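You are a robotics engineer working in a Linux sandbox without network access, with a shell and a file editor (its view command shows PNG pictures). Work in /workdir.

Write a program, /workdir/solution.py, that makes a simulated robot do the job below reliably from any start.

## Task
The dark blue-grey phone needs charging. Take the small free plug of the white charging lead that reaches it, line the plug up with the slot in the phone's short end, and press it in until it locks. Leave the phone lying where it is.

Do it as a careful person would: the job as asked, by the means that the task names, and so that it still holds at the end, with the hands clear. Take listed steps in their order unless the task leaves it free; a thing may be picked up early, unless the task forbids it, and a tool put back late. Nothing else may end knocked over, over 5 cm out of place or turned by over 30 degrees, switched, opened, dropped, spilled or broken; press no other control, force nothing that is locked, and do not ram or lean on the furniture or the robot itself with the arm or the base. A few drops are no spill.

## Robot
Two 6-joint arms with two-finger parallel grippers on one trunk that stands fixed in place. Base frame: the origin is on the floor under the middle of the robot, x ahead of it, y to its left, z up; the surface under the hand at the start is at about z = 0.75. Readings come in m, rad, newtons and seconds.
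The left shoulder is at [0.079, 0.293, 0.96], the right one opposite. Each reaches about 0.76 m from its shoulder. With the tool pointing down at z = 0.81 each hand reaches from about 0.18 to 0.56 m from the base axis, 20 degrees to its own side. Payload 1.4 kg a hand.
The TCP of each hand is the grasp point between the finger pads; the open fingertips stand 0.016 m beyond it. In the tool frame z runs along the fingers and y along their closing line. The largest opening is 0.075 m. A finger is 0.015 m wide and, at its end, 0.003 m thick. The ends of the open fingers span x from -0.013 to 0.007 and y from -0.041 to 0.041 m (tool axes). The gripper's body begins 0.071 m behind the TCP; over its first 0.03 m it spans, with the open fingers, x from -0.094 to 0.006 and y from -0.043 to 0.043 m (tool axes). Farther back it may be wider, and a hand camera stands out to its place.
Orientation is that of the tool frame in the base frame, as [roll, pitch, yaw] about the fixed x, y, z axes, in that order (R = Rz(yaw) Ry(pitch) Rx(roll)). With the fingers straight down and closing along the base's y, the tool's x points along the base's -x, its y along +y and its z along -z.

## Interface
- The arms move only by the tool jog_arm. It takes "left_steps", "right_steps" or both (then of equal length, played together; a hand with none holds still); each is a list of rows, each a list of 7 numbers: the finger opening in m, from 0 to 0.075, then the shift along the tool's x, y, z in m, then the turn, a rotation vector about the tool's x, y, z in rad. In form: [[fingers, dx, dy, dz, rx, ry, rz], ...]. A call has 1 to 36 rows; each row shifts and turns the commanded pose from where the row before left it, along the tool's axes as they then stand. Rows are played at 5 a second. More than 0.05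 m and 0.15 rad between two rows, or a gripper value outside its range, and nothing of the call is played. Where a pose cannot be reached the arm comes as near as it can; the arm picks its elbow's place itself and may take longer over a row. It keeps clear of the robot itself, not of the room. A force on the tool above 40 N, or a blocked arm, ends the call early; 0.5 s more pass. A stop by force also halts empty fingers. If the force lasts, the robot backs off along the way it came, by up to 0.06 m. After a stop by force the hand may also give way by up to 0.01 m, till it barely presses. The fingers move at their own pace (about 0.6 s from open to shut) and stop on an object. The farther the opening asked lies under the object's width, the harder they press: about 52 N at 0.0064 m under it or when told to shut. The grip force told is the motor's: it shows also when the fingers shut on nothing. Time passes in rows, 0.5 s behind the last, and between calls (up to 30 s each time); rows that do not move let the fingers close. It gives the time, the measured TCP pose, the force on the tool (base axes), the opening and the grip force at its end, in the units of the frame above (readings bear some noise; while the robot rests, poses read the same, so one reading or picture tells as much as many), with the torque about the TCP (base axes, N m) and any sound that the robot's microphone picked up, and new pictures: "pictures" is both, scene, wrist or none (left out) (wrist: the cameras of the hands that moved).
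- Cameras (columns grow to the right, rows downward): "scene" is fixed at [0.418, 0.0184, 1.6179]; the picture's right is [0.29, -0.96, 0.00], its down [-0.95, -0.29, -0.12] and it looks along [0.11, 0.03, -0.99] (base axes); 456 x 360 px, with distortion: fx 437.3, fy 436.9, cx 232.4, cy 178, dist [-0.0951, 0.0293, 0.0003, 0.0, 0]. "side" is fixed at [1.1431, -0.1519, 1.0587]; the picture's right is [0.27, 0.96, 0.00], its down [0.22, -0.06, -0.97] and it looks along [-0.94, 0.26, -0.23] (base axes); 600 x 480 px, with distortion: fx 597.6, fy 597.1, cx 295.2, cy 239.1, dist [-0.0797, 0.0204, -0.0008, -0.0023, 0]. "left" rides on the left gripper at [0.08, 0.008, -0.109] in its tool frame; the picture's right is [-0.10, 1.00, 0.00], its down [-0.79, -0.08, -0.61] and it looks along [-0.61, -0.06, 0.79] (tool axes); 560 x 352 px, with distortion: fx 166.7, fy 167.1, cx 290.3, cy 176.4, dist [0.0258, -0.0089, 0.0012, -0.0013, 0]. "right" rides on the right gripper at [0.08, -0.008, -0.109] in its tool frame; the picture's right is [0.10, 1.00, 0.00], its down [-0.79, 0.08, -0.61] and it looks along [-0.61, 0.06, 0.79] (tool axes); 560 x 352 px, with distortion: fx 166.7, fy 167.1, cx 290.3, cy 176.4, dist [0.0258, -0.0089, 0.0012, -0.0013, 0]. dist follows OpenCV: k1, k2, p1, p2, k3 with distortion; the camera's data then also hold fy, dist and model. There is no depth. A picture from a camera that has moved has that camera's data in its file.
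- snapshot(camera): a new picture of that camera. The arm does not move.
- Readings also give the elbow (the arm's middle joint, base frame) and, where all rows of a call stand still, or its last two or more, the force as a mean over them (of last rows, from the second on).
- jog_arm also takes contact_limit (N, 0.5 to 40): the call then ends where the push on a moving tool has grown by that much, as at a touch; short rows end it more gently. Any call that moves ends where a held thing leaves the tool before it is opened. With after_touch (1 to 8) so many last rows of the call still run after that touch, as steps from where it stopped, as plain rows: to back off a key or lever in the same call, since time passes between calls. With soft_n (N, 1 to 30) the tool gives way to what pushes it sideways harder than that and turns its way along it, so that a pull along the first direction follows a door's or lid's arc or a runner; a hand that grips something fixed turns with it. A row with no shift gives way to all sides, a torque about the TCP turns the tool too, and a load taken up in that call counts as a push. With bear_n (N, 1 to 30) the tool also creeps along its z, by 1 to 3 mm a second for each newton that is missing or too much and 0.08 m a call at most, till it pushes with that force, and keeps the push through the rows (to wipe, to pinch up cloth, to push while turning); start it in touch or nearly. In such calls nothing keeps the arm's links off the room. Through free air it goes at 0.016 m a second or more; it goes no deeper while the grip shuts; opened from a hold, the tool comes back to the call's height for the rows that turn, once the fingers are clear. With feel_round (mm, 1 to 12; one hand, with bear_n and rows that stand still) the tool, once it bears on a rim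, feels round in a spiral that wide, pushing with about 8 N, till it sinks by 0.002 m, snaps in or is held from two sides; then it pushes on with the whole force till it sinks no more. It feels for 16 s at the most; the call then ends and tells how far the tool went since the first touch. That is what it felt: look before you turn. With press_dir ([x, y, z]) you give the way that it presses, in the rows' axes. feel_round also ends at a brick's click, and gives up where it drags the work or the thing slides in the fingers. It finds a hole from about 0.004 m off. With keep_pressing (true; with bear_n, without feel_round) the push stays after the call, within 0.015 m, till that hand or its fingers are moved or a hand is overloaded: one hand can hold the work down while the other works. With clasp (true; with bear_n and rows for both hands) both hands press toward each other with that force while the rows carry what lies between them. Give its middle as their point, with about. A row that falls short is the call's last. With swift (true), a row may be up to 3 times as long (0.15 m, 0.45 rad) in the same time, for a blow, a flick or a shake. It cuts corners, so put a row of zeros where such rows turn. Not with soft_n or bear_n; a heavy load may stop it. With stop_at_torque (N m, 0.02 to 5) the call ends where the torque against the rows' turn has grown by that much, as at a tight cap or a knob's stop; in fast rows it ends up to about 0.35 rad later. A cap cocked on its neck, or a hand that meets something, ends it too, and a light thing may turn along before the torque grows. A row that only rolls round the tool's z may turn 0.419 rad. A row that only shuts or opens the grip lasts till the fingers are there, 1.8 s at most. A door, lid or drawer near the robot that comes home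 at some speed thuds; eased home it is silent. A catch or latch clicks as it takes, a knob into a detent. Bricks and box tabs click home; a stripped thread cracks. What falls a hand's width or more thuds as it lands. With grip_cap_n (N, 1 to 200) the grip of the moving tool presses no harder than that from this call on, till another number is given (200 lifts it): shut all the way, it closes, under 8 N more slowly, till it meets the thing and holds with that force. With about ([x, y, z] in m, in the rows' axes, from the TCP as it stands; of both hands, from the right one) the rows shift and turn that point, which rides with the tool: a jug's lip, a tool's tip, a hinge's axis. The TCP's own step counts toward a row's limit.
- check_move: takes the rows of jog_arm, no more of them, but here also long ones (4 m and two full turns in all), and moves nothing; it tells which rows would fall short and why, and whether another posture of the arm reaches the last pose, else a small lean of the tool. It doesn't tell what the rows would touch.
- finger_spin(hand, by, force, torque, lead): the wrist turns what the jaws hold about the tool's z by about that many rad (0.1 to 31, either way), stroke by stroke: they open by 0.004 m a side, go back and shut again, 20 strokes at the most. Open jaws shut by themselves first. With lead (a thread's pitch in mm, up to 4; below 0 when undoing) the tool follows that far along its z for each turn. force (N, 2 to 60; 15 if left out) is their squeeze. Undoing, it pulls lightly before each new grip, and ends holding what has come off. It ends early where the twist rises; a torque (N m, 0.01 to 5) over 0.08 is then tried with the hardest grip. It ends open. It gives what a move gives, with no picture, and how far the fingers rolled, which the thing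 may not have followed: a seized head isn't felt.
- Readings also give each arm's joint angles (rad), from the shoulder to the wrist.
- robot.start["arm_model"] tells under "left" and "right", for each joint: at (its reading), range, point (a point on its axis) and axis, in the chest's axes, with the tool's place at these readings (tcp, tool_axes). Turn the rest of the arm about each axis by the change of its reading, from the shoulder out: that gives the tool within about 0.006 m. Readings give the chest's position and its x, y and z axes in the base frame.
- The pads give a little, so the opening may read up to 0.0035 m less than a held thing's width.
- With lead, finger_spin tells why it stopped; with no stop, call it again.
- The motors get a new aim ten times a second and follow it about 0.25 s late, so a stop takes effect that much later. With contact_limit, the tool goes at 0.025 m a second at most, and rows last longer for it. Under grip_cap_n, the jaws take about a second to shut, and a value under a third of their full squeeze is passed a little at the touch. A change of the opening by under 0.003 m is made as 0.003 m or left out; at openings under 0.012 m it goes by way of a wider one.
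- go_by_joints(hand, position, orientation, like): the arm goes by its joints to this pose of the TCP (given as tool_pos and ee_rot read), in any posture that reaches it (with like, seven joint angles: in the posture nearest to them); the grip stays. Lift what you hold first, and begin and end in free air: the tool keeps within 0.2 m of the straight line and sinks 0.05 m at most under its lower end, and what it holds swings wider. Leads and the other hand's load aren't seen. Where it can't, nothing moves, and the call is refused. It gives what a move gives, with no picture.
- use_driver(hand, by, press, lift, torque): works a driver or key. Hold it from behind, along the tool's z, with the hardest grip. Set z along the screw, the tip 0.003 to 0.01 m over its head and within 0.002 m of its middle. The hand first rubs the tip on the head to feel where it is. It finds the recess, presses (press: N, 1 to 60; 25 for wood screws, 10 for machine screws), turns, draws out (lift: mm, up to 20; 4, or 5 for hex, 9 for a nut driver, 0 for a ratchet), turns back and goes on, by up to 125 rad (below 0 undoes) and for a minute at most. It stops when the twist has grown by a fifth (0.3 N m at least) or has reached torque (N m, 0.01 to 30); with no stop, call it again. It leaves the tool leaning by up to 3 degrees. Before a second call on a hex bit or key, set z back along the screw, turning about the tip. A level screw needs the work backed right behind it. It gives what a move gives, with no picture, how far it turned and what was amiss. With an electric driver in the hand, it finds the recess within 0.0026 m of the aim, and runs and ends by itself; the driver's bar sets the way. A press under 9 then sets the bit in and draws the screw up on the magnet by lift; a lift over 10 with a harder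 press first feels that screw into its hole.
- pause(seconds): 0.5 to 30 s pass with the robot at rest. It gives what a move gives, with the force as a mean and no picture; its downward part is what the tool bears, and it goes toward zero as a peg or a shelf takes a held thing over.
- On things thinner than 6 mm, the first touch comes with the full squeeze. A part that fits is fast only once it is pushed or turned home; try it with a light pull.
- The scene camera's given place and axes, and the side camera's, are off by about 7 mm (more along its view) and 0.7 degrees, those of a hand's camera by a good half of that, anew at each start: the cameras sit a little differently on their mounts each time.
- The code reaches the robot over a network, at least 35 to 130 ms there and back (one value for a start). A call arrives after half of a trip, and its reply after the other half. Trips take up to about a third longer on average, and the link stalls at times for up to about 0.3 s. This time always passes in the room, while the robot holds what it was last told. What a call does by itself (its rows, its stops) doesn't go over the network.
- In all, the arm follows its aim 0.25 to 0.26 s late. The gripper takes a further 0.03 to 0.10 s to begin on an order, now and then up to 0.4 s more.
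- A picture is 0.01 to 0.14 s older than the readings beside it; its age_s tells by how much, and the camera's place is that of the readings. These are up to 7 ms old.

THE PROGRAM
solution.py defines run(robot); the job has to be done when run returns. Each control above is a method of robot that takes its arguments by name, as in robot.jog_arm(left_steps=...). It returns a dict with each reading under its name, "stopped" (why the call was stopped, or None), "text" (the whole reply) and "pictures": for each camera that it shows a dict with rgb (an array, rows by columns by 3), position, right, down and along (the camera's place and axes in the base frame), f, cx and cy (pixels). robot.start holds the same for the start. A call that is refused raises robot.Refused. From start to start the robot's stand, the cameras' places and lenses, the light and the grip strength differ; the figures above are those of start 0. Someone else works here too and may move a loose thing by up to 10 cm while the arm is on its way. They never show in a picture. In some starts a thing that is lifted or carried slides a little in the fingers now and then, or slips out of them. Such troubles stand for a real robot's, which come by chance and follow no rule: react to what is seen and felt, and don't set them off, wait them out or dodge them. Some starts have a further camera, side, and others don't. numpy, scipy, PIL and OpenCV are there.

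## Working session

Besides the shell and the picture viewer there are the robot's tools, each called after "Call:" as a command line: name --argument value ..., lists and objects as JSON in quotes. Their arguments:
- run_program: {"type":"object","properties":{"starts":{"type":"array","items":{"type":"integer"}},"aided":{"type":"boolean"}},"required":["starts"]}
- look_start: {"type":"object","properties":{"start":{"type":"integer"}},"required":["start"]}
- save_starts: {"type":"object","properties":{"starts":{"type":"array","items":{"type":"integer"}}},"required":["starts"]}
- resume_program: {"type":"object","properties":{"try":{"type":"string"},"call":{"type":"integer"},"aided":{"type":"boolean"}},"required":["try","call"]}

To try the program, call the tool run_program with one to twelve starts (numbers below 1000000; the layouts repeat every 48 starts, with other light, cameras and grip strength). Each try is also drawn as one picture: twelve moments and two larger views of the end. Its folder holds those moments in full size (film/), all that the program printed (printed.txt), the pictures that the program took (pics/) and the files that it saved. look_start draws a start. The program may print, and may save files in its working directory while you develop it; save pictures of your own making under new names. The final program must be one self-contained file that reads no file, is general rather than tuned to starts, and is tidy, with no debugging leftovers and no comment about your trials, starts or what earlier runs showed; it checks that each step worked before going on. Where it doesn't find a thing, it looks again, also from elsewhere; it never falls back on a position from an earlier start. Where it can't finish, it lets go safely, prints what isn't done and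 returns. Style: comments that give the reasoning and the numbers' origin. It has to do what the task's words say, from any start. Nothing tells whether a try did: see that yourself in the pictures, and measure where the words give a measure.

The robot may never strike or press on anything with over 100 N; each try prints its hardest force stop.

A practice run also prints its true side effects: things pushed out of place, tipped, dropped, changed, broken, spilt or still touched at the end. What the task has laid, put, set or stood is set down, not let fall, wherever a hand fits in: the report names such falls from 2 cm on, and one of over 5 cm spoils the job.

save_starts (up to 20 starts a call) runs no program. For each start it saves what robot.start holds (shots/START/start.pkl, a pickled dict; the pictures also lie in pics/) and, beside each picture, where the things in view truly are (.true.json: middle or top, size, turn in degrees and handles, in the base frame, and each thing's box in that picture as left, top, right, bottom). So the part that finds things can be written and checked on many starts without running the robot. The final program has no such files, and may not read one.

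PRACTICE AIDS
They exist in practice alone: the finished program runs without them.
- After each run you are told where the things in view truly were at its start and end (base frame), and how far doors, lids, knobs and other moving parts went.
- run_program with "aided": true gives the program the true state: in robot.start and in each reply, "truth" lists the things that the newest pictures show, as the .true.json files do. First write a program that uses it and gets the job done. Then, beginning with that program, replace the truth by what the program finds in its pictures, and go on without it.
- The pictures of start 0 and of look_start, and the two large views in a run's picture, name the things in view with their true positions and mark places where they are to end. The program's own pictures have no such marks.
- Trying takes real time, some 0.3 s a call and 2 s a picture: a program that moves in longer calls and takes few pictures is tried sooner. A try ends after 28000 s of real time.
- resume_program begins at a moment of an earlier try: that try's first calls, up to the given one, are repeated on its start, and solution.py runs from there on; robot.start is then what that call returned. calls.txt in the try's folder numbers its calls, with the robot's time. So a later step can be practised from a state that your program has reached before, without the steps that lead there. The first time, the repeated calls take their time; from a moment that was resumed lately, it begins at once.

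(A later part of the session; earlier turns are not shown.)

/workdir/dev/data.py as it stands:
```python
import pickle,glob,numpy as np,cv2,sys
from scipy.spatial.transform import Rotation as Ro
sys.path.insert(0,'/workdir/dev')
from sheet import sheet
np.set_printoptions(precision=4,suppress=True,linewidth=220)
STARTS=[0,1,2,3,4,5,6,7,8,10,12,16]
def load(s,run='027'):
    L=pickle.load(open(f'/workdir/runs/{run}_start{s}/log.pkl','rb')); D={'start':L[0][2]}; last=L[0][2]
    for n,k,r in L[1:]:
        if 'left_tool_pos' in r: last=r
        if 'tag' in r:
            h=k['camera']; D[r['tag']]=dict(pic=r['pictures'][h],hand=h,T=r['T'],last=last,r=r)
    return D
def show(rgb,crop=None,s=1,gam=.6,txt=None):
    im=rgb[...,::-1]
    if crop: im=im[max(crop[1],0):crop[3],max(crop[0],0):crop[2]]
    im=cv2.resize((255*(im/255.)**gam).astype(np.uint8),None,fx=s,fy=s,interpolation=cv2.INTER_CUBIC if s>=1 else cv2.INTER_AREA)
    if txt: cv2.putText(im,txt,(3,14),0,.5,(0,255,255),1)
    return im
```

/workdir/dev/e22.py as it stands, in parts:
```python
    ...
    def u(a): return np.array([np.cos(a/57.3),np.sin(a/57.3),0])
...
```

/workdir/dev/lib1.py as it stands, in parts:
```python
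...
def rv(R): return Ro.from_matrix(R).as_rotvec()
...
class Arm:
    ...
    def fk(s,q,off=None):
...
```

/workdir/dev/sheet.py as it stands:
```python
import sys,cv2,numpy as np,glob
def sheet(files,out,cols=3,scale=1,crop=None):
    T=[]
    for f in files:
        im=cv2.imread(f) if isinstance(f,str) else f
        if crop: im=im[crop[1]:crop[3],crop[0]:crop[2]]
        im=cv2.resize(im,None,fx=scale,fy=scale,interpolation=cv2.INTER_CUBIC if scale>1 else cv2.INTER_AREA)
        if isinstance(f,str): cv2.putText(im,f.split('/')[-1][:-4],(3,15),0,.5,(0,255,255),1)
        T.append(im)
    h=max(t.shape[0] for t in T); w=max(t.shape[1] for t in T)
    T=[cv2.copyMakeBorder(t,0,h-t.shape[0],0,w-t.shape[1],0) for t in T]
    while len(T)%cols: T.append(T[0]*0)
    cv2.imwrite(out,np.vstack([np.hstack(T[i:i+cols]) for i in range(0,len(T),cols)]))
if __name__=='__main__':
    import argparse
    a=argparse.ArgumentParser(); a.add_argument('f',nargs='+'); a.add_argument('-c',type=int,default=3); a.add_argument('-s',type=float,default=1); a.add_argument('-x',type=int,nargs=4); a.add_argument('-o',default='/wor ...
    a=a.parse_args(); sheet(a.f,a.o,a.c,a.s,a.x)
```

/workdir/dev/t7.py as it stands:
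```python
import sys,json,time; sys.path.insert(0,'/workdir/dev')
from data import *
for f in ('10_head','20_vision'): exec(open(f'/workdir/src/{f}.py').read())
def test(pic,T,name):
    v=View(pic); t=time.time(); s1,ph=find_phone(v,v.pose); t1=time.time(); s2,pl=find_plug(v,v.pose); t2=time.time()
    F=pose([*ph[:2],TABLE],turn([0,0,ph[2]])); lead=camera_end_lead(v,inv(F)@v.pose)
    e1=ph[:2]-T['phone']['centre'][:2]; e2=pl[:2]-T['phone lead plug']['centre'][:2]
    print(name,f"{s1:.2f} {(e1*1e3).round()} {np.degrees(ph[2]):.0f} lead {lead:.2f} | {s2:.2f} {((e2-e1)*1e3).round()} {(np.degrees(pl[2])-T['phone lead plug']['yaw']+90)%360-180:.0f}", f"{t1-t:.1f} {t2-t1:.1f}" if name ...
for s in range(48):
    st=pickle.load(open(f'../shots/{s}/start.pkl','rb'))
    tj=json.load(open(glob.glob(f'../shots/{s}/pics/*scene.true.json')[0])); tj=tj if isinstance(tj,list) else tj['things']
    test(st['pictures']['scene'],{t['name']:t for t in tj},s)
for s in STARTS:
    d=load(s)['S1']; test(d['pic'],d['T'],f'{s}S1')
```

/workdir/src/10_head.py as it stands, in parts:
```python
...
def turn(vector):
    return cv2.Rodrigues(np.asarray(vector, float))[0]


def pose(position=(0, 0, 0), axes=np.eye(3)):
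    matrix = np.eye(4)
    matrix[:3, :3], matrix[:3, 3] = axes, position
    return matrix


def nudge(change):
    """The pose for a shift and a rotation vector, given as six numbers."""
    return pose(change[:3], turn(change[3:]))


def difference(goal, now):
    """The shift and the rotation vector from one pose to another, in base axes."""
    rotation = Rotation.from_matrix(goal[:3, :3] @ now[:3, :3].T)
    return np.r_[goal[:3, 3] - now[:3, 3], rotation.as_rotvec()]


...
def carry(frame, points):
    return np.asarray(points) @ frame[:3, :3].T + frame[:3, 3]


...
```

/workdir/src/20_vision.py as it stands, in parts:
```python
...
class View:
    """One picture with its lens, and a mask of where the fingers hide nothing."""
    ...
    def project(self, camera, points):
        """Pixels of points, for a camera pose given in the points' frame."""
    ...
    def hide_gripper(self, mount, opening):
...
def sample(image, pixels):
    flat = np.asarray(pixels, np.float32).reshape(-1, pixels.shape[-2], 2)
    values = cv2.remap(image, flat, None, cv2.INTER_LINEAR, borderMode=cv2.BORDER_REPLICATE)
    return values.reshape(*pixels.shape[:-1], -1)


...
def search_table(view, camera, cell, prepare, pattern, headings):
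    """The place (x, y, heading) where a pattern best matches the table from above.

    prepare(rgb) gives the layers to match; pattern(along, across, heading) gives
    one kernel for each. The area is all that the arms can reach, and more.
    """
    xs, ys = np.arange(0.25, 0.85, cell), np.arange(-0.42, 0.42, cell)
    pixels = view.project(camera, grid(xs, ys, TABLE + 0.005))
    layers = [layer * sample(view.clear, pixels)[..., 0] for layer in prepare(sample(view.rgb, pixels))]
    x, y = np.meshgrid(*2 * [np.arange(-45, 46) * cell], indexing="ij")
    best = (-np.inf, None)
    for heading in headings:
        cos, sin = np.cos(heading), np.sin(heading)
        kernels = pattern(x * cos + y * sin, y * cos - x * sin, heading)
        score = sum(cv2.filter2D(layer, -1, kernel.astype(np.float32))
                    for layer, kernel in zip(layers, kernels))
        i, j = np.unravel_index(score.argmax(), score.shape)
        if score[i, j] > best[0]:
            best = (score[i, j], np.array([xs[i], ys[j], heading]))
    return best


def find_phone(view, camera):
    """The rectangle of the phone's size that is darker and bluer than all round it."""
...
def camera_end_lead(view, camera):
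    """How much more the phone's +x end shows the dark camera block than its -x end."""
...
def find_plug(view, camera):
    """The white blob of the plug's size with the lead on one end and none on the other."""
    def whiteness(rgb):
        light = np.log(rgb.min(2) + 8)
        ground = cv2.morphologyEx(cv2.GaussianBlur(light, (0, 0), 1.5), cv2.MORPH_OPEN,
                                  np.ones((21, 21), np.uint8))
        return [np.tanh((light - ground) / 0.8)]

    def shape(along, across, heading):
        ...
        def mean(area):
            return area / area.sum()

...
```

View /workdir/view/a.png

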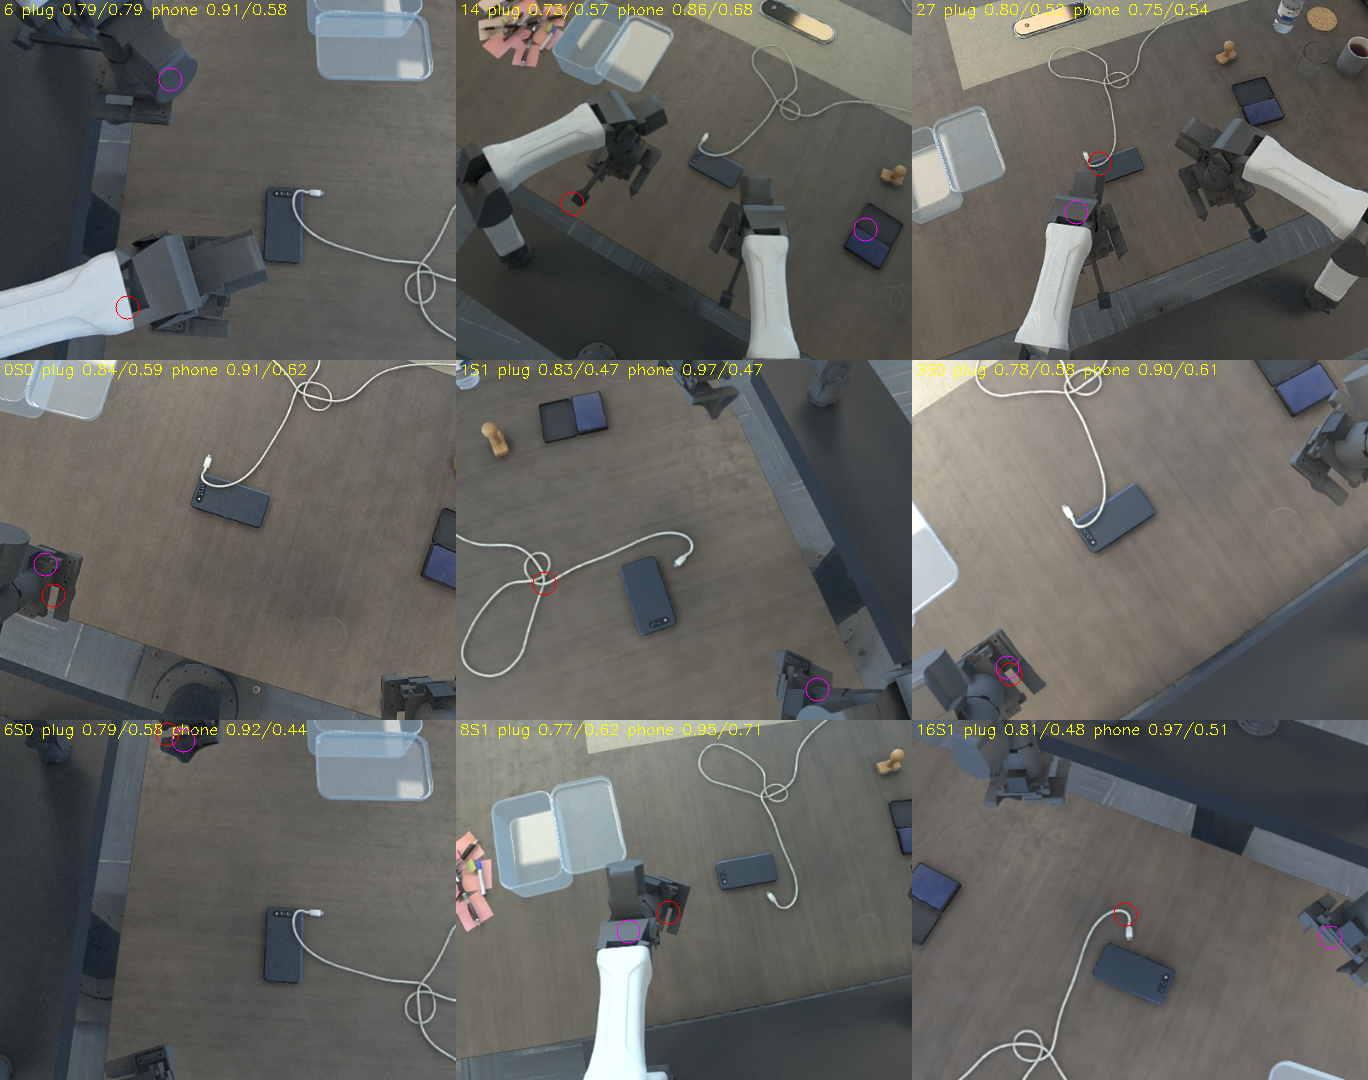

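```bash
cd /workdir; python3 - <<'E'
s=open('src/20_vision.py').read()
s=s.replace('''        ground = cv2.morphologyEx(cv2.GaussianBlur(light, (0, 0), 1.5), cv2.MORPH_OPEN,
                                  np.ones((21, 21), np.uint8))
        return [np.tanh((light - ground) / 0.8)]
''','''        # Anything over 3 cm wide is ground, and so is all that is no brighter than the wood.
        ground = cv2.morphologyEx(cv2.GaussianBlur(light, (0, 0), 1.5), cv2.MORPH_OPEN,
                                  np.ones((31, 31), np.uint8))
        return [np.tanh(np.maximum(light - np.maximum(ground, np.median(light)), 0) / 0.7)]
''')
s=s.replace('''    layers = [layer * sample(view.clear, pixels)[..., 0] for layer in prepare(sample(view.rgb, pixels))]
''','''    in_view = sample(view.clear, pixels)[..., 0]
    layers = [layer * in_view for layer in prepare(sample(view.rgb, pixels))]
''')
s=s.replace('''        i, j = np.unravel_index(score.argmax(), score.shape)
        if score[i, j] > best[0]:
            best = (score[i, j], np.array([xs[i], ys[j], heading]))
''','''        # Leave out the border, where the pattern is cut off.
        rim = round(0.03 / cell)
        _, top, _, (j, i) = cv2.minMaxLoc(score[rim:-rim, rim:-rim])
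        if top > best[0]:
            best = (top, np.array([xs[rim + i], ys[rim + j], heading]))
''')
s=s.replace("xs, ys = np.arange(0.25, 0.85, cell), np.arange(-0.42, 0.42, cell)","xs, ys = np.arange(0.27, 0.85, cell), np.arange(-0.40, 0.40, cell)")
open('src/20_vision.py','w').write(s)
E
cat > src/30_world.py <<'E'
# ---------------------------------------------------------------- what is where

class World:
    """A Kalman estimate of the things' places and of the robot's own errors.

    Its state holds the error of each hand's reading (a shift in base axes and a
    turn in tool axes), the error of the scene camera's mount, the phone's x, y
    and heading, and the plug's x, y, heading and pitch.
    """

    PARTS = {"left": slice(0, 6), "right": slice(6, 12), "scene": slice(12, 18),
             "phone": slice(18, 21), "plug": slice(21, 25)}
    # The stated errors of the readings and of the scene camera; for the things,
    # the coarseness of the search.
    HAND_DOUBT = np.repeat([0.012, 0.05], 3)
    DOUBT = {"left": HAND_DOUBT, "right": HAND_DOUBT, "scene": np.repeat([0.007, 0.012], 3),
             "phone": np.array([0.003, 0.003, 0.04]), "plug": np.array([0.002, 0.002, 0.12, 0.04])}

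    def __init__(self):
        self.state = np.zeros(25)
        self.covariance = np.diag(np.concatenate([self.DOUBT[part] for part in self.PARTS]) ** 2)
        self.plug_floor = TABLE
        self.mounts, self.last_look = {}, {}

    def doubt(self, part, spread):
        """Allow that a part of the state has changed by about this much."""
        where = self.PARTS[part]
        self.covariance[where, where] += np.diag(np.square(spread))

    def restart(self, part, values):
        where = self.PARTS[part]
        self.state[where] = values
        self.covariance[where, :] = self.covariance[:, where] = 0
        self.doubt(part, self.DOUBT[part])

    def part(self, name, state=None):
        return (self.state if state is None else state)[self.PARTS[name]]

    def frame(self, thing, state=None):
        values = self.part(thing, state)
        floor, pitch = (self.plug_floor, values[3]) if thing == "plug" else (TABLE, 0.0)
        # The lead can tip the plug's nose up, about the rear edge of its body.
        place = [*values[:2], floor + 0.008 * abs(pitch)]
        return pose(place, turn(values[2] * UP) @ turn([0, -pitch, 0]))

    def level_frame(self, thing):
        """A thing's frame without its pitch, on the table."""
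        x, y, heading = self.part(thing)[:3]
        return pose([x, y, TABLE], turn(heading * UP))

    def truly(self, hand, reading, state=None):
        error = self.part(hand, state)
        return pose(error[:3]) @ reading @ pose(axes=turn(error[3:]))

    def as_read(self, hand, true_pose):
        error = self.part(hand)
        return pose(-error[:3]) @ true_pose @ pose(axes=turn(-error[3:]))

    def match(self, view, thing, camera_of, least):
        """Take in one thing's outline, if enough of it fits."""
        outline = phone_outline if thing == "phone" else plug_outline
        state, covariance, share = fit_outline(
            view, outline, lambda state: inv(self.frame(thing, state)) @ camera_of(state),
            self.state, self.covariance)
        if share >= least:
            self.state, self.covariance = state, (covariance + covariance.T) / 2
        return share >= least

    def scene_camera(self, view, state=None):
        return view.pose @ nudge(self.part("scene", state))

    def place_from_above(self, view, thing, values):
        """Start a thing's estimate where the scene camera's search found it."""
        self.restart(thing, values)
        # What that camera shows is off by the camera's own error: tie the two together.
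        point = self.frame(thing)[:3, 3]
        seen = carry(inv(self.scene_camera(view)), point)
        tie = np.eye(len(self.state))
        for k in range(len(self.state))[self.PARTS["scene"]]:
            camera = self.scene_camera(view, self.state + 1e-4 * np.eye(len(tie))[k])
            ray = camera[:3, :3] @ seen
            shifted = camera[:3, 3] + ray * (point[2] - camera[2, 3]) / ray[2]
            tie[self.PARTS[thing], k][:2] = (shifted - point)[:2] / 1e-4
        self.covariance = tie @ self.covariance @ tie.T
        return self.match(view, thing, lambda state: self.scene_camera(view, state), 0.5)

    def survey_phone(self, view):
        """Find the phone anew in a scene picture."""
        # The whole outline scores about 0.9; parts of the robot reach 0.7.
        score, place = find_phone(view, self.scene_camera(view))
        if score < 0.72 or not self.place_from_above(view, "phone", place):
            return False
        lead = camera_end_lead(view, inv(self.frame("phone")) @ self.scene_camera(view))
        if lead < 0:
            self.part("phone")[2] += np.pi
        return abs(lead) > 0.06

    def survey_plug(self, view):
        """Find the plug anew in a scene picture."""
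        score, place = find_plug(view, self.scene_camera(view))
        on_phone = np.abs(carry(inv(self.frame("phone")), [*place[:2], TABLE])[:2])
        on_phone = np.all(on_phone < [PHONE_LENGTH / 2, PHONE_WIDTH / 2])
        self.plug_floor = TABLE + PHONE_HEIGHT * on_phone
        # The plug scores about 0.8; bends and crossings of the lead reach 0.55.
        return score > 0.6 and self.place_from_above(view, "plug", [*place, 0.03])

    def calibrate(self, hand, view, reading):
        """Find how a hand's camera really sits, from its wide open fingers."""
        stated = inv(reading) @ view.pose
        change, _, share = fit_outline(view, finger_outline, lambda x: stated @ nudge(x),
                                       np.zeros(6), np.diag(np.repeat([0.004, 0.006], 3) ** 2))
        if share > 0.7:
            self.mounts[hand] = stated @ nudge(change)
        return share > 0.7

    def see(self, hand, view, reading, opening, things):
        """Take in a hand's picture. Returns those of the things that were where expected."""
        # The reading's error changes with the posture: by about a tenth of the way gone.
        step = difference(reading, self.last_look.get(hand, reading))
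        way = norm(step[:3]) + 0.1 * norm(step[3:])
        self.doubt(hand, np.minimum(np.repeat([0.0005 + 0.04 * way, 0.002 + 0.12 * way], 3),
                                    0.7 * self.HAND_DOUBT))
        self.last_look[hand] = reading
        mount = self.mounts[hand]
        view.hide_gripper(mount, opening)
        return {thing for thing in things if self.match(
            view, thing, lambda state: self.truly(hand, reading, state) @ mount, 0.6)}


E
cat > dev/t9.py <<'E'
import sys,json,time; sys.path.insert(0,'/workdir/dev')
from data import *
for f in ('10_head','20_vision','30_world'): exec(open(f'/workdir/src/{f}.py').read())
SH=[]; _fit=fit_outline; IM=[]
def fit_outline(view,outline,cam_of,x,C):
    r=_fit(view,outline,cam_of,x,C); SH.append(f'{r[2]:.2f}')
    if outline is plug_outline:
        cam=cam_of(r[0]); U=view.project(cam,outline(view,cam)[0]); u=U.mean(0).astype(int); im=show(view.lens['rgb'],(u[0]-20,u[1]-18,u[0]+20,u[1]+18),5,gam=.8)
        for p in U: cv2.circle(im,tuple((((p-u+[20.5,18.5])*5-.5)*16).astype(int)),16,(0,0,255),-1,cv2.LINE_AA,4)
        IM.append(im)
    return r
def rd(r,h): return pose(r[h+'_tool_pos'],Rotation.from_euler('xyz',r[h+'_ee_rot']).as_matrix())@pose(FINGERTIP)
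def plugerr(W,T):
    a,p=T['phone lead plug'],T['phone']; P=pose([*p['centre'][:2],TABLE],turn(np.radians(p['yaw']+270)*UP)); A=pose([*a['centre'][:2],TABLE],turn(np.radians(a['yaw']+90)*UP))
    D=inv(inv(P)@A)@inv(W.level_frame('phone'))@W.level_frame('plug')
    return f"{D[0,3]*1e3:4.1f} {D[1,3]*1e3:4.1f} {np.degrees(np.arctan2(D[1,0],D[0,0])):4.1f} p{np.degrees(W.part('plug')[3])-a['tilt']+90:4.1f}"
for s in STARTS:
    D=load(s); W=World(); o=[]
    for t in 'S0 L0 L1 S1 R0 R1 R4 R5 L4 L5 L6'.split():
        d=D[t]; v=View(d['pic']); SH.clear(); h=d['hand']
        if t[0]=='S': ok=W.survey_phone(v) and W.survey_plug(v)
        else:
            if h not in W.mounts: W.calibrate(h,v,rd(d['last'],h))
            th=('phone','plug') if t[1] in '01' else ('phone',)
            ok=len(W.see(h,v,rd(d['last'],h),d['last'][h+'_width'],th))==len(th)
        o.append(f"{t}{'' if ok else '!!'} "+'/'.join(SH)+(' '+plugerr(W,d['T']) if t[1] in '01' else ''))
    print(s,' | '.join(o))
sheet(IM[:36],'../view/a.png',6)
E
cd dev; time python3 t9.py; python3 t7.py | awk '{print $1,$2,$(NF-4),$(NF-3),$(NF-2),$(NF-1),$NF}' | tr '\n' ';' | cut -c1-2500
```

```text
0 S0 0.95/0.95 -1.1  0.2 -0.2 p 1.9 | L0 1.00/0.97/0.96 -1.3  0.6  0.3 p 1.3 | L1 0.95/0.98 -1.2  0.3 -0.3 p-0.6 | S1 1.00/0.95  0.6 -0.6  0.6 p-2.2 | R0 0.98/1.00/0.95 -0.2 -0.8  0.3 p 0.2 | R1 1.00/0.98 -0.4 -0.9  0.2 p 0.4 | R4 0.99 | R5 1.00 | L4 0.96 | L5 0.99 | L6 1.00
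1 S0 0.96/0.90 -1.1 -0.5  0.7 p 1.7 | L0 1.00/0.88/0.98 -1.6  0.3  0.1 p 1.3 | L1 0.85/0.81 -1.3  0.1 -0.2 p 1.8 | S1 1.00/0.89  0.7 -0.6 -0.3 p-3.6 | R0 1.00/0.97/0.96 -0.1 -0.8  0.0 p-0.3 | R1 0.97/1.00 -0.1 -0.7  0.0 p-0.3 | R4 0.95 | R5 0.89 | L4 1.00 | L5 0.96 | L6 0.96
2 S0 0.95/1.00 -2.7  0.8  1.0 p 1.6 | L0!! 1.00/0.86/0.00 -2.6  0.4  0.7 p 1.6 | L1!! 0.40/0.30 -2.6  0.4  0.7 p 1.6 | S1 1.00/0.92  0.6  1.1 -0.5 p-3.2 | R0 1.00/0.99/0.94 -0.5  0.6 -0.4 p 0.8 | R1 0.99/0.96 -0.4  0.5 -0.3 p 0.4 | R4 1.00 | R5 0.94 | L4 0.96 | L5 0.98 | L6 0.98
3 S0 0.93/0.95 -1.5  0.3  0.6 p 1.9 | L0 1.00/0.87/0.95 -2.1  5.1 -1.1 p-0.8 | L1!! 0.64/0.09 -2.3  5.0 -1.3 p-1.4 | S1 0.94/0.93  0.9 -0.9  1.5 p-2.3 | R0 1.00/1.00/0.97  0.2 -0.9  0.5 p 0.2 | R1 0.97/0.98 -0.0 -0.9  0.6 p-0.0 | R4 0.96 | R5 0.96 | L4 0.97 | L5 1.00 | L6 0.97
4 S0 0.94/0.97 -1.3 -0.2 -0.9 p 1.9 | L0 1.00/0.95/0.97 -1.5  0.2 -0.3 p 1.1 | L1 0.84/0.92 -1.3  0.2 -0.3 p 0.7 | S1 1.00/0.97  0.5 -0.2  0.7 p-2.2 | R0 1.00/0.98/0.96 -0.1 -0.5  0.4 p 0.7 | R1 0.96/0.98 -0.2 -0.6  0.3 p 0.6 | R4 1.00 | R5 0.92 | L4 0.99 | L5 0.98 | L6 0.99
5 S0 0.96/0.88 -1.8 -0.3  1.3 p 1.8 | L0 1.00/0.78/0.99 -2.0  3.7 -0.4 p 0.9 | L1!! 0.63/0.16 -2.6  3.8 -0.8 p-0.3 | S1 0.98/0.97  0.2 -0.5  0.1 p-3.6 | R0 1.00/0.99/0.96 -0.2 -0.3 -0.0 p-0.8 | R1 0.99/0.98 -0.3 -0.2 -0.1 p-0.6 | R4 1.00 | R5 0.98 | L4 0.98 | L5 0.98 | L6 0.99
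6 S0 0.94/0.95 -1.1 -0.2 -2.1 p 1.8 | L0 1.00/0.83/0.90 -2.3  6.0 -1.1 p 0.4 | L1 0.74/0.78 -2.4  7.0 -0.5 p-0.1 | S1 0.99/0.93 -0.8 -0.6  0.5 p-2.2 | R0 1.00/1.00/0.97 -1.0 -0.8  0.2 p 1.0 | R1 0.99/0.96 -1.0 -0.8  0.2 p 0.6 | R4 0.98 | R5 0.95 | L4 1.00 | L5 1.00 | L6 0.96
7 S0 0.95/0.97 -2.4 -0.8 -0.8 p 1.9 | L0 1.00/0.93/0.98 -1.7  0.2  0.6 p 2.3 | L1 0.82/0.69 -1.7  0.4  0.7 p 3.5 | S1 1.00/0.89  0.1  0.0  0.4 p-3.1 | R0 1.00/0.97/0.97 -0.6 -0.2  0.1 p 1.0 | R1 1.00/1.00 -0.7 -0.2  0.2 p 0.7 | R4 0.99 | R5 0.96 | L4 0.98 | L5!! 0.25 | L6!! 0.29
8 S0 0.96/0.88 -2.0 -0.2  1.1 p 1.9 | L0 1.00/0.91/0.98 -2.1  5.6 -1.4 p 0.8 | L1!! 0.72/0.02 -2.3  5.6 -1.5 p 0.5 | S1 0.85/0.88  0.1 -1.1  0.7 p-2.5 | R0 0.98/1.00/0.97 -0.1 -1.0  1.2 p 0.6 | R1 0.99/0.86  0.0 -0.9  1.5 p 0.6 | R4 0.99 | R5 1.00 | L4 1.00 | L5 0.94 | L6 0.89
10 S0 0.95/1.00 -1.2 -0.4  0.0 p 1.9 | L0!! 0.98/0.78/0.00 -1.2 -0.4 -0.0 p 1.9 | L1!! 0.60/0.37 -1.2 -0.4 -0.0 p 1.9 | S1 1.00/0.97  0.7 -0.1  1.0 p-2.4 | R0 1.00/1.00/0.94  0.3 -0.3 -0.2 p-0.1 | R1 0.98/0.96  0.2 -0.4 -0.2 p-0.2 | R4 1.00 | R5 0.94 | L4 0.97 | L5 0.99 | L6 1.00
12 S0 0.95/0.91 -2.9 -0.1 -0.4 p 1.7 | L0 1.00/0.97/0.96 -2.3  0.1 -0.7 p 0.1 | L1 0.86/0.94 -1.8  0.4 -0.2 p 0.3 | S1 1.00/0.89 -0.1  1.0  0.6 p-2.1 | R0 1.00/1.00/0.97 -1.3  0.7 -0.7 p 0.0 | R1 0.98/1.00 -1.4  0.5 -0.7 p-0.1 | R4 0.99 | R5 0.94 | L4 0.97 | L5 0.99 | L6 0.98
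16 S0 0.90/0.91 -1.3 -0.3  0.1 p 1.5 | L0 1.00/0.91/0.90 -3.1  6.2 -0.9 p-1.5 | L1 0.80/0.85 -2.9  6.9 -0.4 p-0.5 | S1 0.96/0.83 -0.3 -0.8 -0.5 p-2.3 | R0 1.00/1.00/1.00 -0.4 -0.8 -0.8 p 0.7 | R1 0.98/0.91 -0.2 -1.0 -0.8 p 1.1 | R4 0.94 | R5 0.82 | L4 0.99 | L5 0.99 | L6 0.99
0 0.91 [2. 1.] 0 0.3 0.5;1 0.94 | 0.85 [-3. -1.] 0;2 0.91 0.77 [ 1. -1.] 0;3 0.91 | 0.80 [-1. 1.] 0;4 0.90 | 0.82 [1. 0.] 0;5 0.93 | 0.88 [-1. 0.] 0;6 0.91 | 0.80 [-1. 0.] 0;7 0.90 | 0.83 [1. 0.] 0;8 0.90 0.78 [ 2. -1.] 0;9 0.90 | 0.82 [2. 0.] 0;10 0.94 0.87 [ 0. -2.] 0;11 0.91 | 0.82 [0. 1.] 0;12 0.91 | 0.80 [-1. -1.] 0;13 0.94 | 0.87 [-1. -1.] 0;14 0.86 | 0.75 [1. 1.] 0;15 0.94 | 0.86 [-2. 0.] 0;16 0.94 | 0.83 [-2. 0.] 0;17 0.93 | 0.88 [-1. 1.] 0;18 0.81 0.82 [ 0. -2.] 0;19 0.95 | 0.88 [-1. -2.] 0;20 0.82 | 0.80 [1. 2.] 0;21 0.91 0.84 [ 1. -1.] 0;22 0.94 | 0.84 [-2. -1.] 0;23 0.93 0.83 [ 0. -2.] 0;24 0.78 | 0.83 [-1. 0.] 0;25 0.92 0.83 [ 0. -1.] 0;26 0.92 0.85 [ 1. -1.] 0;27 0.75 | 0.82 [2. 5.] 0;28 0.91 0.86 [ 0. -1.] 0;29 0.90 | 0.82 [0. 1.] 0;30 0.93 | 0.86 [-1. 0.] 0;31 0.92 | 0.80 [-2. 0.] 0;32 0.91 | 0.85 [-1. 1.] 0;33 0.92 | 0.83 [-1. -2.] 0;34 0.94 0.85 [ 0. -1.] 0;35 0.89 0.74 [ 1. -1.] 0;36 0.89 | 0.79 [1. 2.] 0;37 0.91 0.81 [ 0. -3.] 0;38 0.92 0.87 [ 0. -2.] 0;39 0.90 0.83 [ 1. -1.] 0;40 0.88 | 0.81 [0. 3.] 0;41 0.94 0.86 [ 0. -2.] 0;42 0.94 0.86 [ 0. -1.] 0;43 0.93 | 0.86 [-1. -2.] 0;44 0.94 | 0.89 [-2. 0.] 0;45 0.92 | 0.82 [-1. -1.] 0;46 0.94 | 0.84 [-2. -2.] 0;47 0.89 0.81 [ 1. -2.] 0;0S1 0.96 | 0.81 [-2. 2.] 2;1S1 0.97 | 0.78 [3. 1.] 1;2S1 0.95 | 0.71 [1. 3.] 0;3S1 0.95 | 0.81 [-1. -0.] 1;4S1 0.94 0.76 [ 1. -0.] 2;5S1 0.97 | 0.84 [-0. 1.] -2;6S1 0.96 | 0.72 [1. 1.] 1;7S1 0.95 | 0.81 [1. 1.] -1;8S1 0.95 | 0.74 [2. 3.] 3;10S1 0.97 | 0.80 [-0. 1.] 3;12S1 0.95 | 0.75 [1. 2.] 3;16S1 0.97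 0.73 [ 2. -0.] 4;
real	0m31.895s
user	0m31.683s
sys	0m0.956s
```

View /workdir/view/a.png

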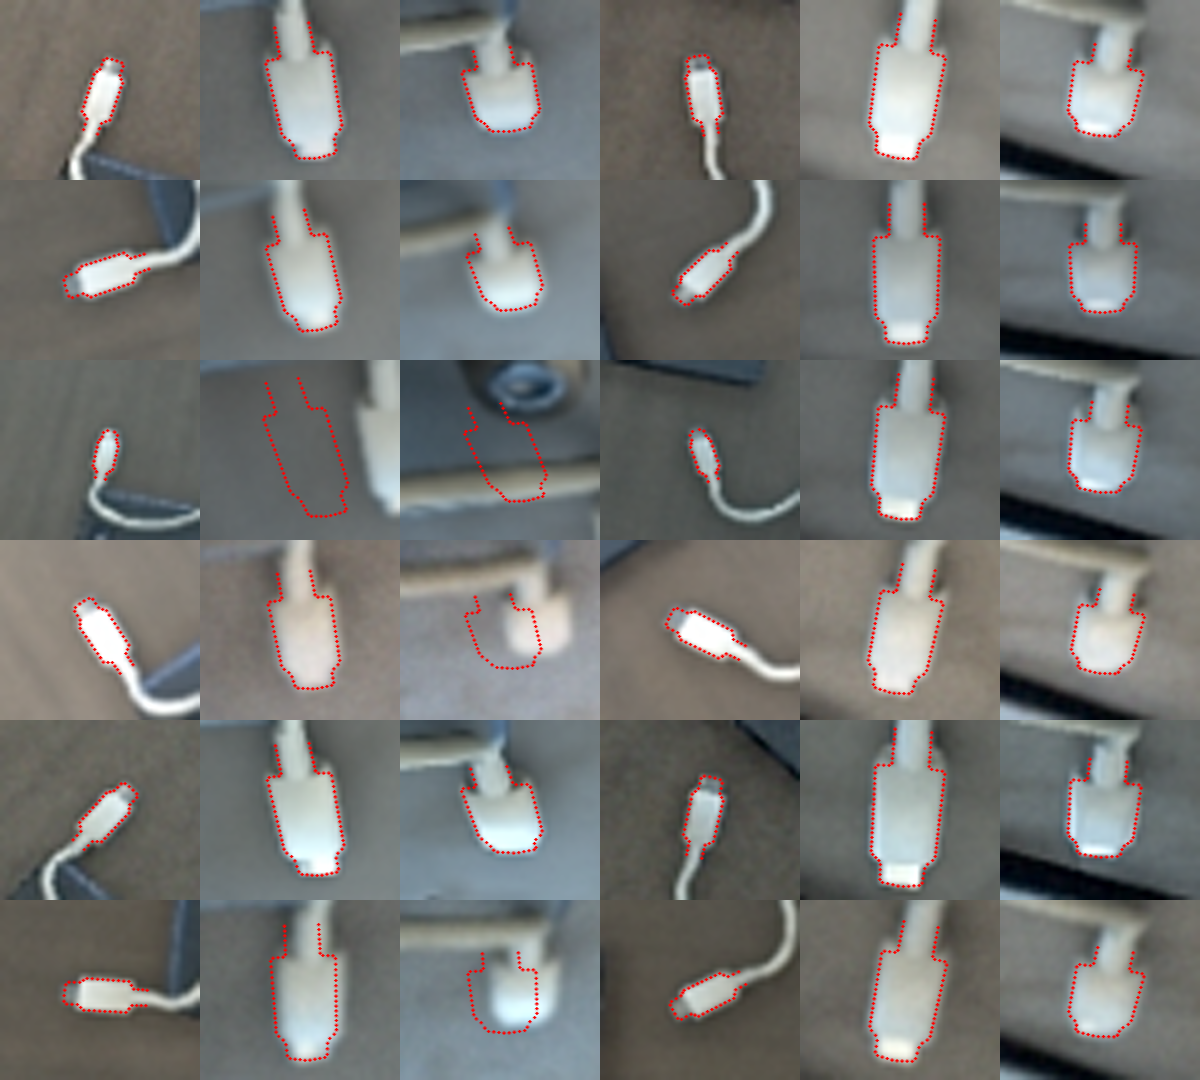

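```bash
cd /workdir/dev; cat > t10.py <<'E'
from data import *
from lib1 import Arm,rv
for s in (0,3,16):
    D=load(s); st=D['start']; print(st['chest position'],st['chest axes'])
    for t in ('R0','R5','L5'):
        r=D[t]['last']; h=D[t]['hand']; A=Arm(st,h); q=np.array(r[h+'_joint angles'])[A.k]; p,R=A.fk(q)
        print(t,q,((p-r[h+'_tool_pos'])*1e3).round(1),(rv(R@Ro.from_euler('xyz',r[h+'_ee_rot']).as_matrix().T)*1e3).round(1))
print(A.rng,A.k); print(st['arm_model']['left']); print([k for k in r]); print(r['text'])
import collections
c=collections.Counter()
for f in glob.glob('../runs/*/log.pkl'):
    for n,k,r in pickle.load(open(f,'rb'))[1:]:
        if r.get('stopped'): c['STOP '+str(r['stopped'])[:150]]+=1
        for l in r['text'].split('\n'):
            if not l.startswith(('left_','right_','chest','t:')): c[''.join(x for x in l if not x.isdigit())[:170]]+=1
for k,v in c.most_common(25): print(v,k)
E
python3 t10.py
```

```text
[0.0001, 0.0001, 0.96] [[1.0, -0.0002, 0.0], [0.0002, 1.0, 0.0], [0.0, 0.0, 1.0]]
R0 [0.651 0.635 1.703 0.026 1.686 0.113] [ 0.5 -0.2  0.5] [ 0.  -2.7 -1.5]
R5 [ 0.326  1.147  0.901  0.675  0.888 -0.948] [-0.2  0.2 -0.4] [-0.9  1.4  2.1]
L5 [ 0.178  1.126  0.887  0.913  0.81  -1.274] [ 0.1  0.  -0.1] [1.1 1.3 0.3]
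[-0.0001, -0.0001, 0.9601] [[1.0, -0.0002, 0.0], [0.0002, 1.0, 0.0], [0.0, 0.0, 1.0]]
R0 [ 0.705  0.293  2.241 -0.169  1.709  0.141] [0.3 0.3 0.6] [ 0.7 -1.1  1.2]
R5 [ 0.293  0.689  1.745  0.281  0.876 -0.969] [ 0.5 -0.   0.7] [-0.2 -2.4  0.3]
L5 [ 0.33   0.761  1.611  0.442  0.848 -1.093] [-0.3 -0.5  0.1] [ 0.9 -0.4  0.3]
[0.0001, -0.0, 0.9601] [[1.0, -0.0002, 0.0], [0.0002, 1.0, 0.0], [0.0, 0.0, 1.0]]
R0 [ 0.52   0.375  2.131 -0.15   1.618  0.049] [ 0.1 -0.1  0. ] [ 0.8 -1.4 -1.8]
R5 [ 0.159  0.88   1.401  0.572  0.831 -1.161] [ 0.3  0.1 -0.3] [ 0.8 -1.1  1. ]
L5 [ 0.387  0.986  1.187  0.576  0.874 -1.002] [0.2 0.4 0.1] [0.6 1.2 1.8]
[[-2.5831  3.0194]
 [-1.5359  2.0595]
 [ 0.0349  3.0543]
 [-1.5359  1.5359]
 [ 0.0349  3.1067]
 [-2.0595  2.0595]] [0, 1, 3, 4, 5, 6]
{'at': [0.55728, 0.29932, 0.0, 1.59436, 1.23971, 1.56347, 0.55467], 'range': [[-2.58309, 3.01942], [-1.53589, 2.05949], [0.0, 0.0], [0.03491, 3.05433], [-1.53589, 1.53589], [0.03491, 3.10669], [-2.05949, 2.05949]], 'point': [[0.06, 0.3, -0.0409], [0.077, 0.2894, 0.0], [0.077, 0.2894, 0.0], [0.143, 0.2482, 0.2523], [0.3564, 0.1153, 0.2314], [0.3904, 0.0941, 0.1578], [0.357, 0.1146, 0.1221]], 'axis': [[0.0, 0.0, -1.0], [0.5288, 0.8487, 0.0], [0.0, 0.0, 0.0], [0.5288, 0.8487, 0.0], [0.5288, 0.8487, 0.0], [0.8487, -0.5288, 0.0081], [-0.003, 0.0106, 0.9999]], 'slides': [False, False, False, False, False, False, False], 'tcp': [0.3134, 0.1134, -0.009], 'tool_axes': [[-1.0, 0.0025, -0.003], [0.0025, 0.9999, -0.0106], [0.003, -0.0106, -0.9999]]}
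['stopped', 'text', 't', 'left_tool_pos', 'left_ee_rot', 'left_wrist_force', 'left_moment', 'left_width', 'left_grip_force', 'left_joint angles', 'left_elbow', 'right_tool_pos', 'right_ee_rot', 'right_wrist_force', 'right_moment', 'right_width', 'right_grip_force', 'right_joint angles', 'right_elbow', "left joints allow a turn about the tool's z of", 'chest position', 'chest axes', 'truth', 'pictures', 'cmd', 'w']
t: 58.2
left_tool_pos: [0.5307, 0.0231, 0.7991]
left_ee_rot: [3.136, 0.784, 1.604]
left_wrist_force: [1.5, 0.0, 0.8]
left_moment: [0.02, 0.06, -0.01]
left_width: 0.0749
left_grip_force: 0.1
left_joint angles: [0.387, 0.986, 0.0, 1.187, 0.576, 0.874, -1.002]
left_elbow: [0.2819, 0.209, 1.1061]
right_tool_pos: [0.5424, -0.1412, 0.772]
right_ee_rot: [-3.103, 0.819, -1.679]
right_wrist_force: [-6.0, -1.0, 7.3]
right_moment: [-0.05, 0.01, -0.01]
right_width: 0.0068
right_grip_force: 52.0
right_joint angles: [0.147, 0.932, 0.0, 1.417, 0.478, 0.801, -1.171]
right_elbow: [0.289, -0.266, 1.117]
left joints allow a turn about the tool's z of: [1.047, -3.142]
chest position: [-0.0, -0.0, 0.9601]
chest axes: [[1.0, 0.0, 0.0001], [0.0, 1.0, 0.0], [-0.0001, 0.0, 1.0]]
1861 right joints allow a turn about the tool's z of: [., -.]
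698 left joints allow a turn about the tool's z of: [., -.]
260 taken
171 stops so far: , the hardest at  N
100 stops so far: 
11 left joints allow a turn about the tool's z of: [., .]
7 right hand out of reach, approached as far as the arm can: row  (row : the arm would meet the other arm; short by . m and . rad)
7 right joints allow a turn about the tool's z of: [., .]
6 stopped in row  (right hand): the force on the tool passed its limit at  N (the readings are from after the stop); the commanded pose is now the measured one
5 stopped in row  (left hand): the arm was blocked (hand on something outside); the commanded pose is now the measured one
5 stopped in row  (right hand): the arm was blocked (hand on something outside); the commanded pose is now the measured one
3 STOP stopped in row 2 (left hand): the arm was blocked (hand on something outside); the commanded pose is now the measured one
3 the right tool went since the first touch: [., ., .]
2 STOP stopped in row 4 (right hand): the force on the tool passed its limit at 40 N (the readings are from after the stop); the commanded pose is now the me
2 STOP stopped in row 3 (right hand): the arm was blocked (hand on something outside); the commanded pose is now the measured one
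2 STOP stopped in row 5 (right hand): the arm was blocked (hand on something outside); the commanded pose is now the measured one
2 STOP stopped in row 1 (right hand): the force on the tool passed its limit at 40 N (the readings are from after the stop); the commanded pose is now the me
1 STOP stopped in row 1 (right hand): the arm was blocked (hand on something outside); the commanded pose is now the measured one
1 STOP stopped in row 5 (right hand): the force on the tool passed its limit at 42 N (the readings are from after the stop); the commanded pose is now the me
1 STOP stopped in row 4 (right hand): the force on the tool passed its limit at 43 N (the readings are from after the stop); the commanded pose is now the me
1 STOP stopped in row 12 (left hand): the arm was blocked (hand on something outside); the commanded pose is now the measured one
1 heard: snap
1 STOP stopped in row 8 (left hand): the arm was blocked (hand on something outside); the commanded pose is now the measured one
```

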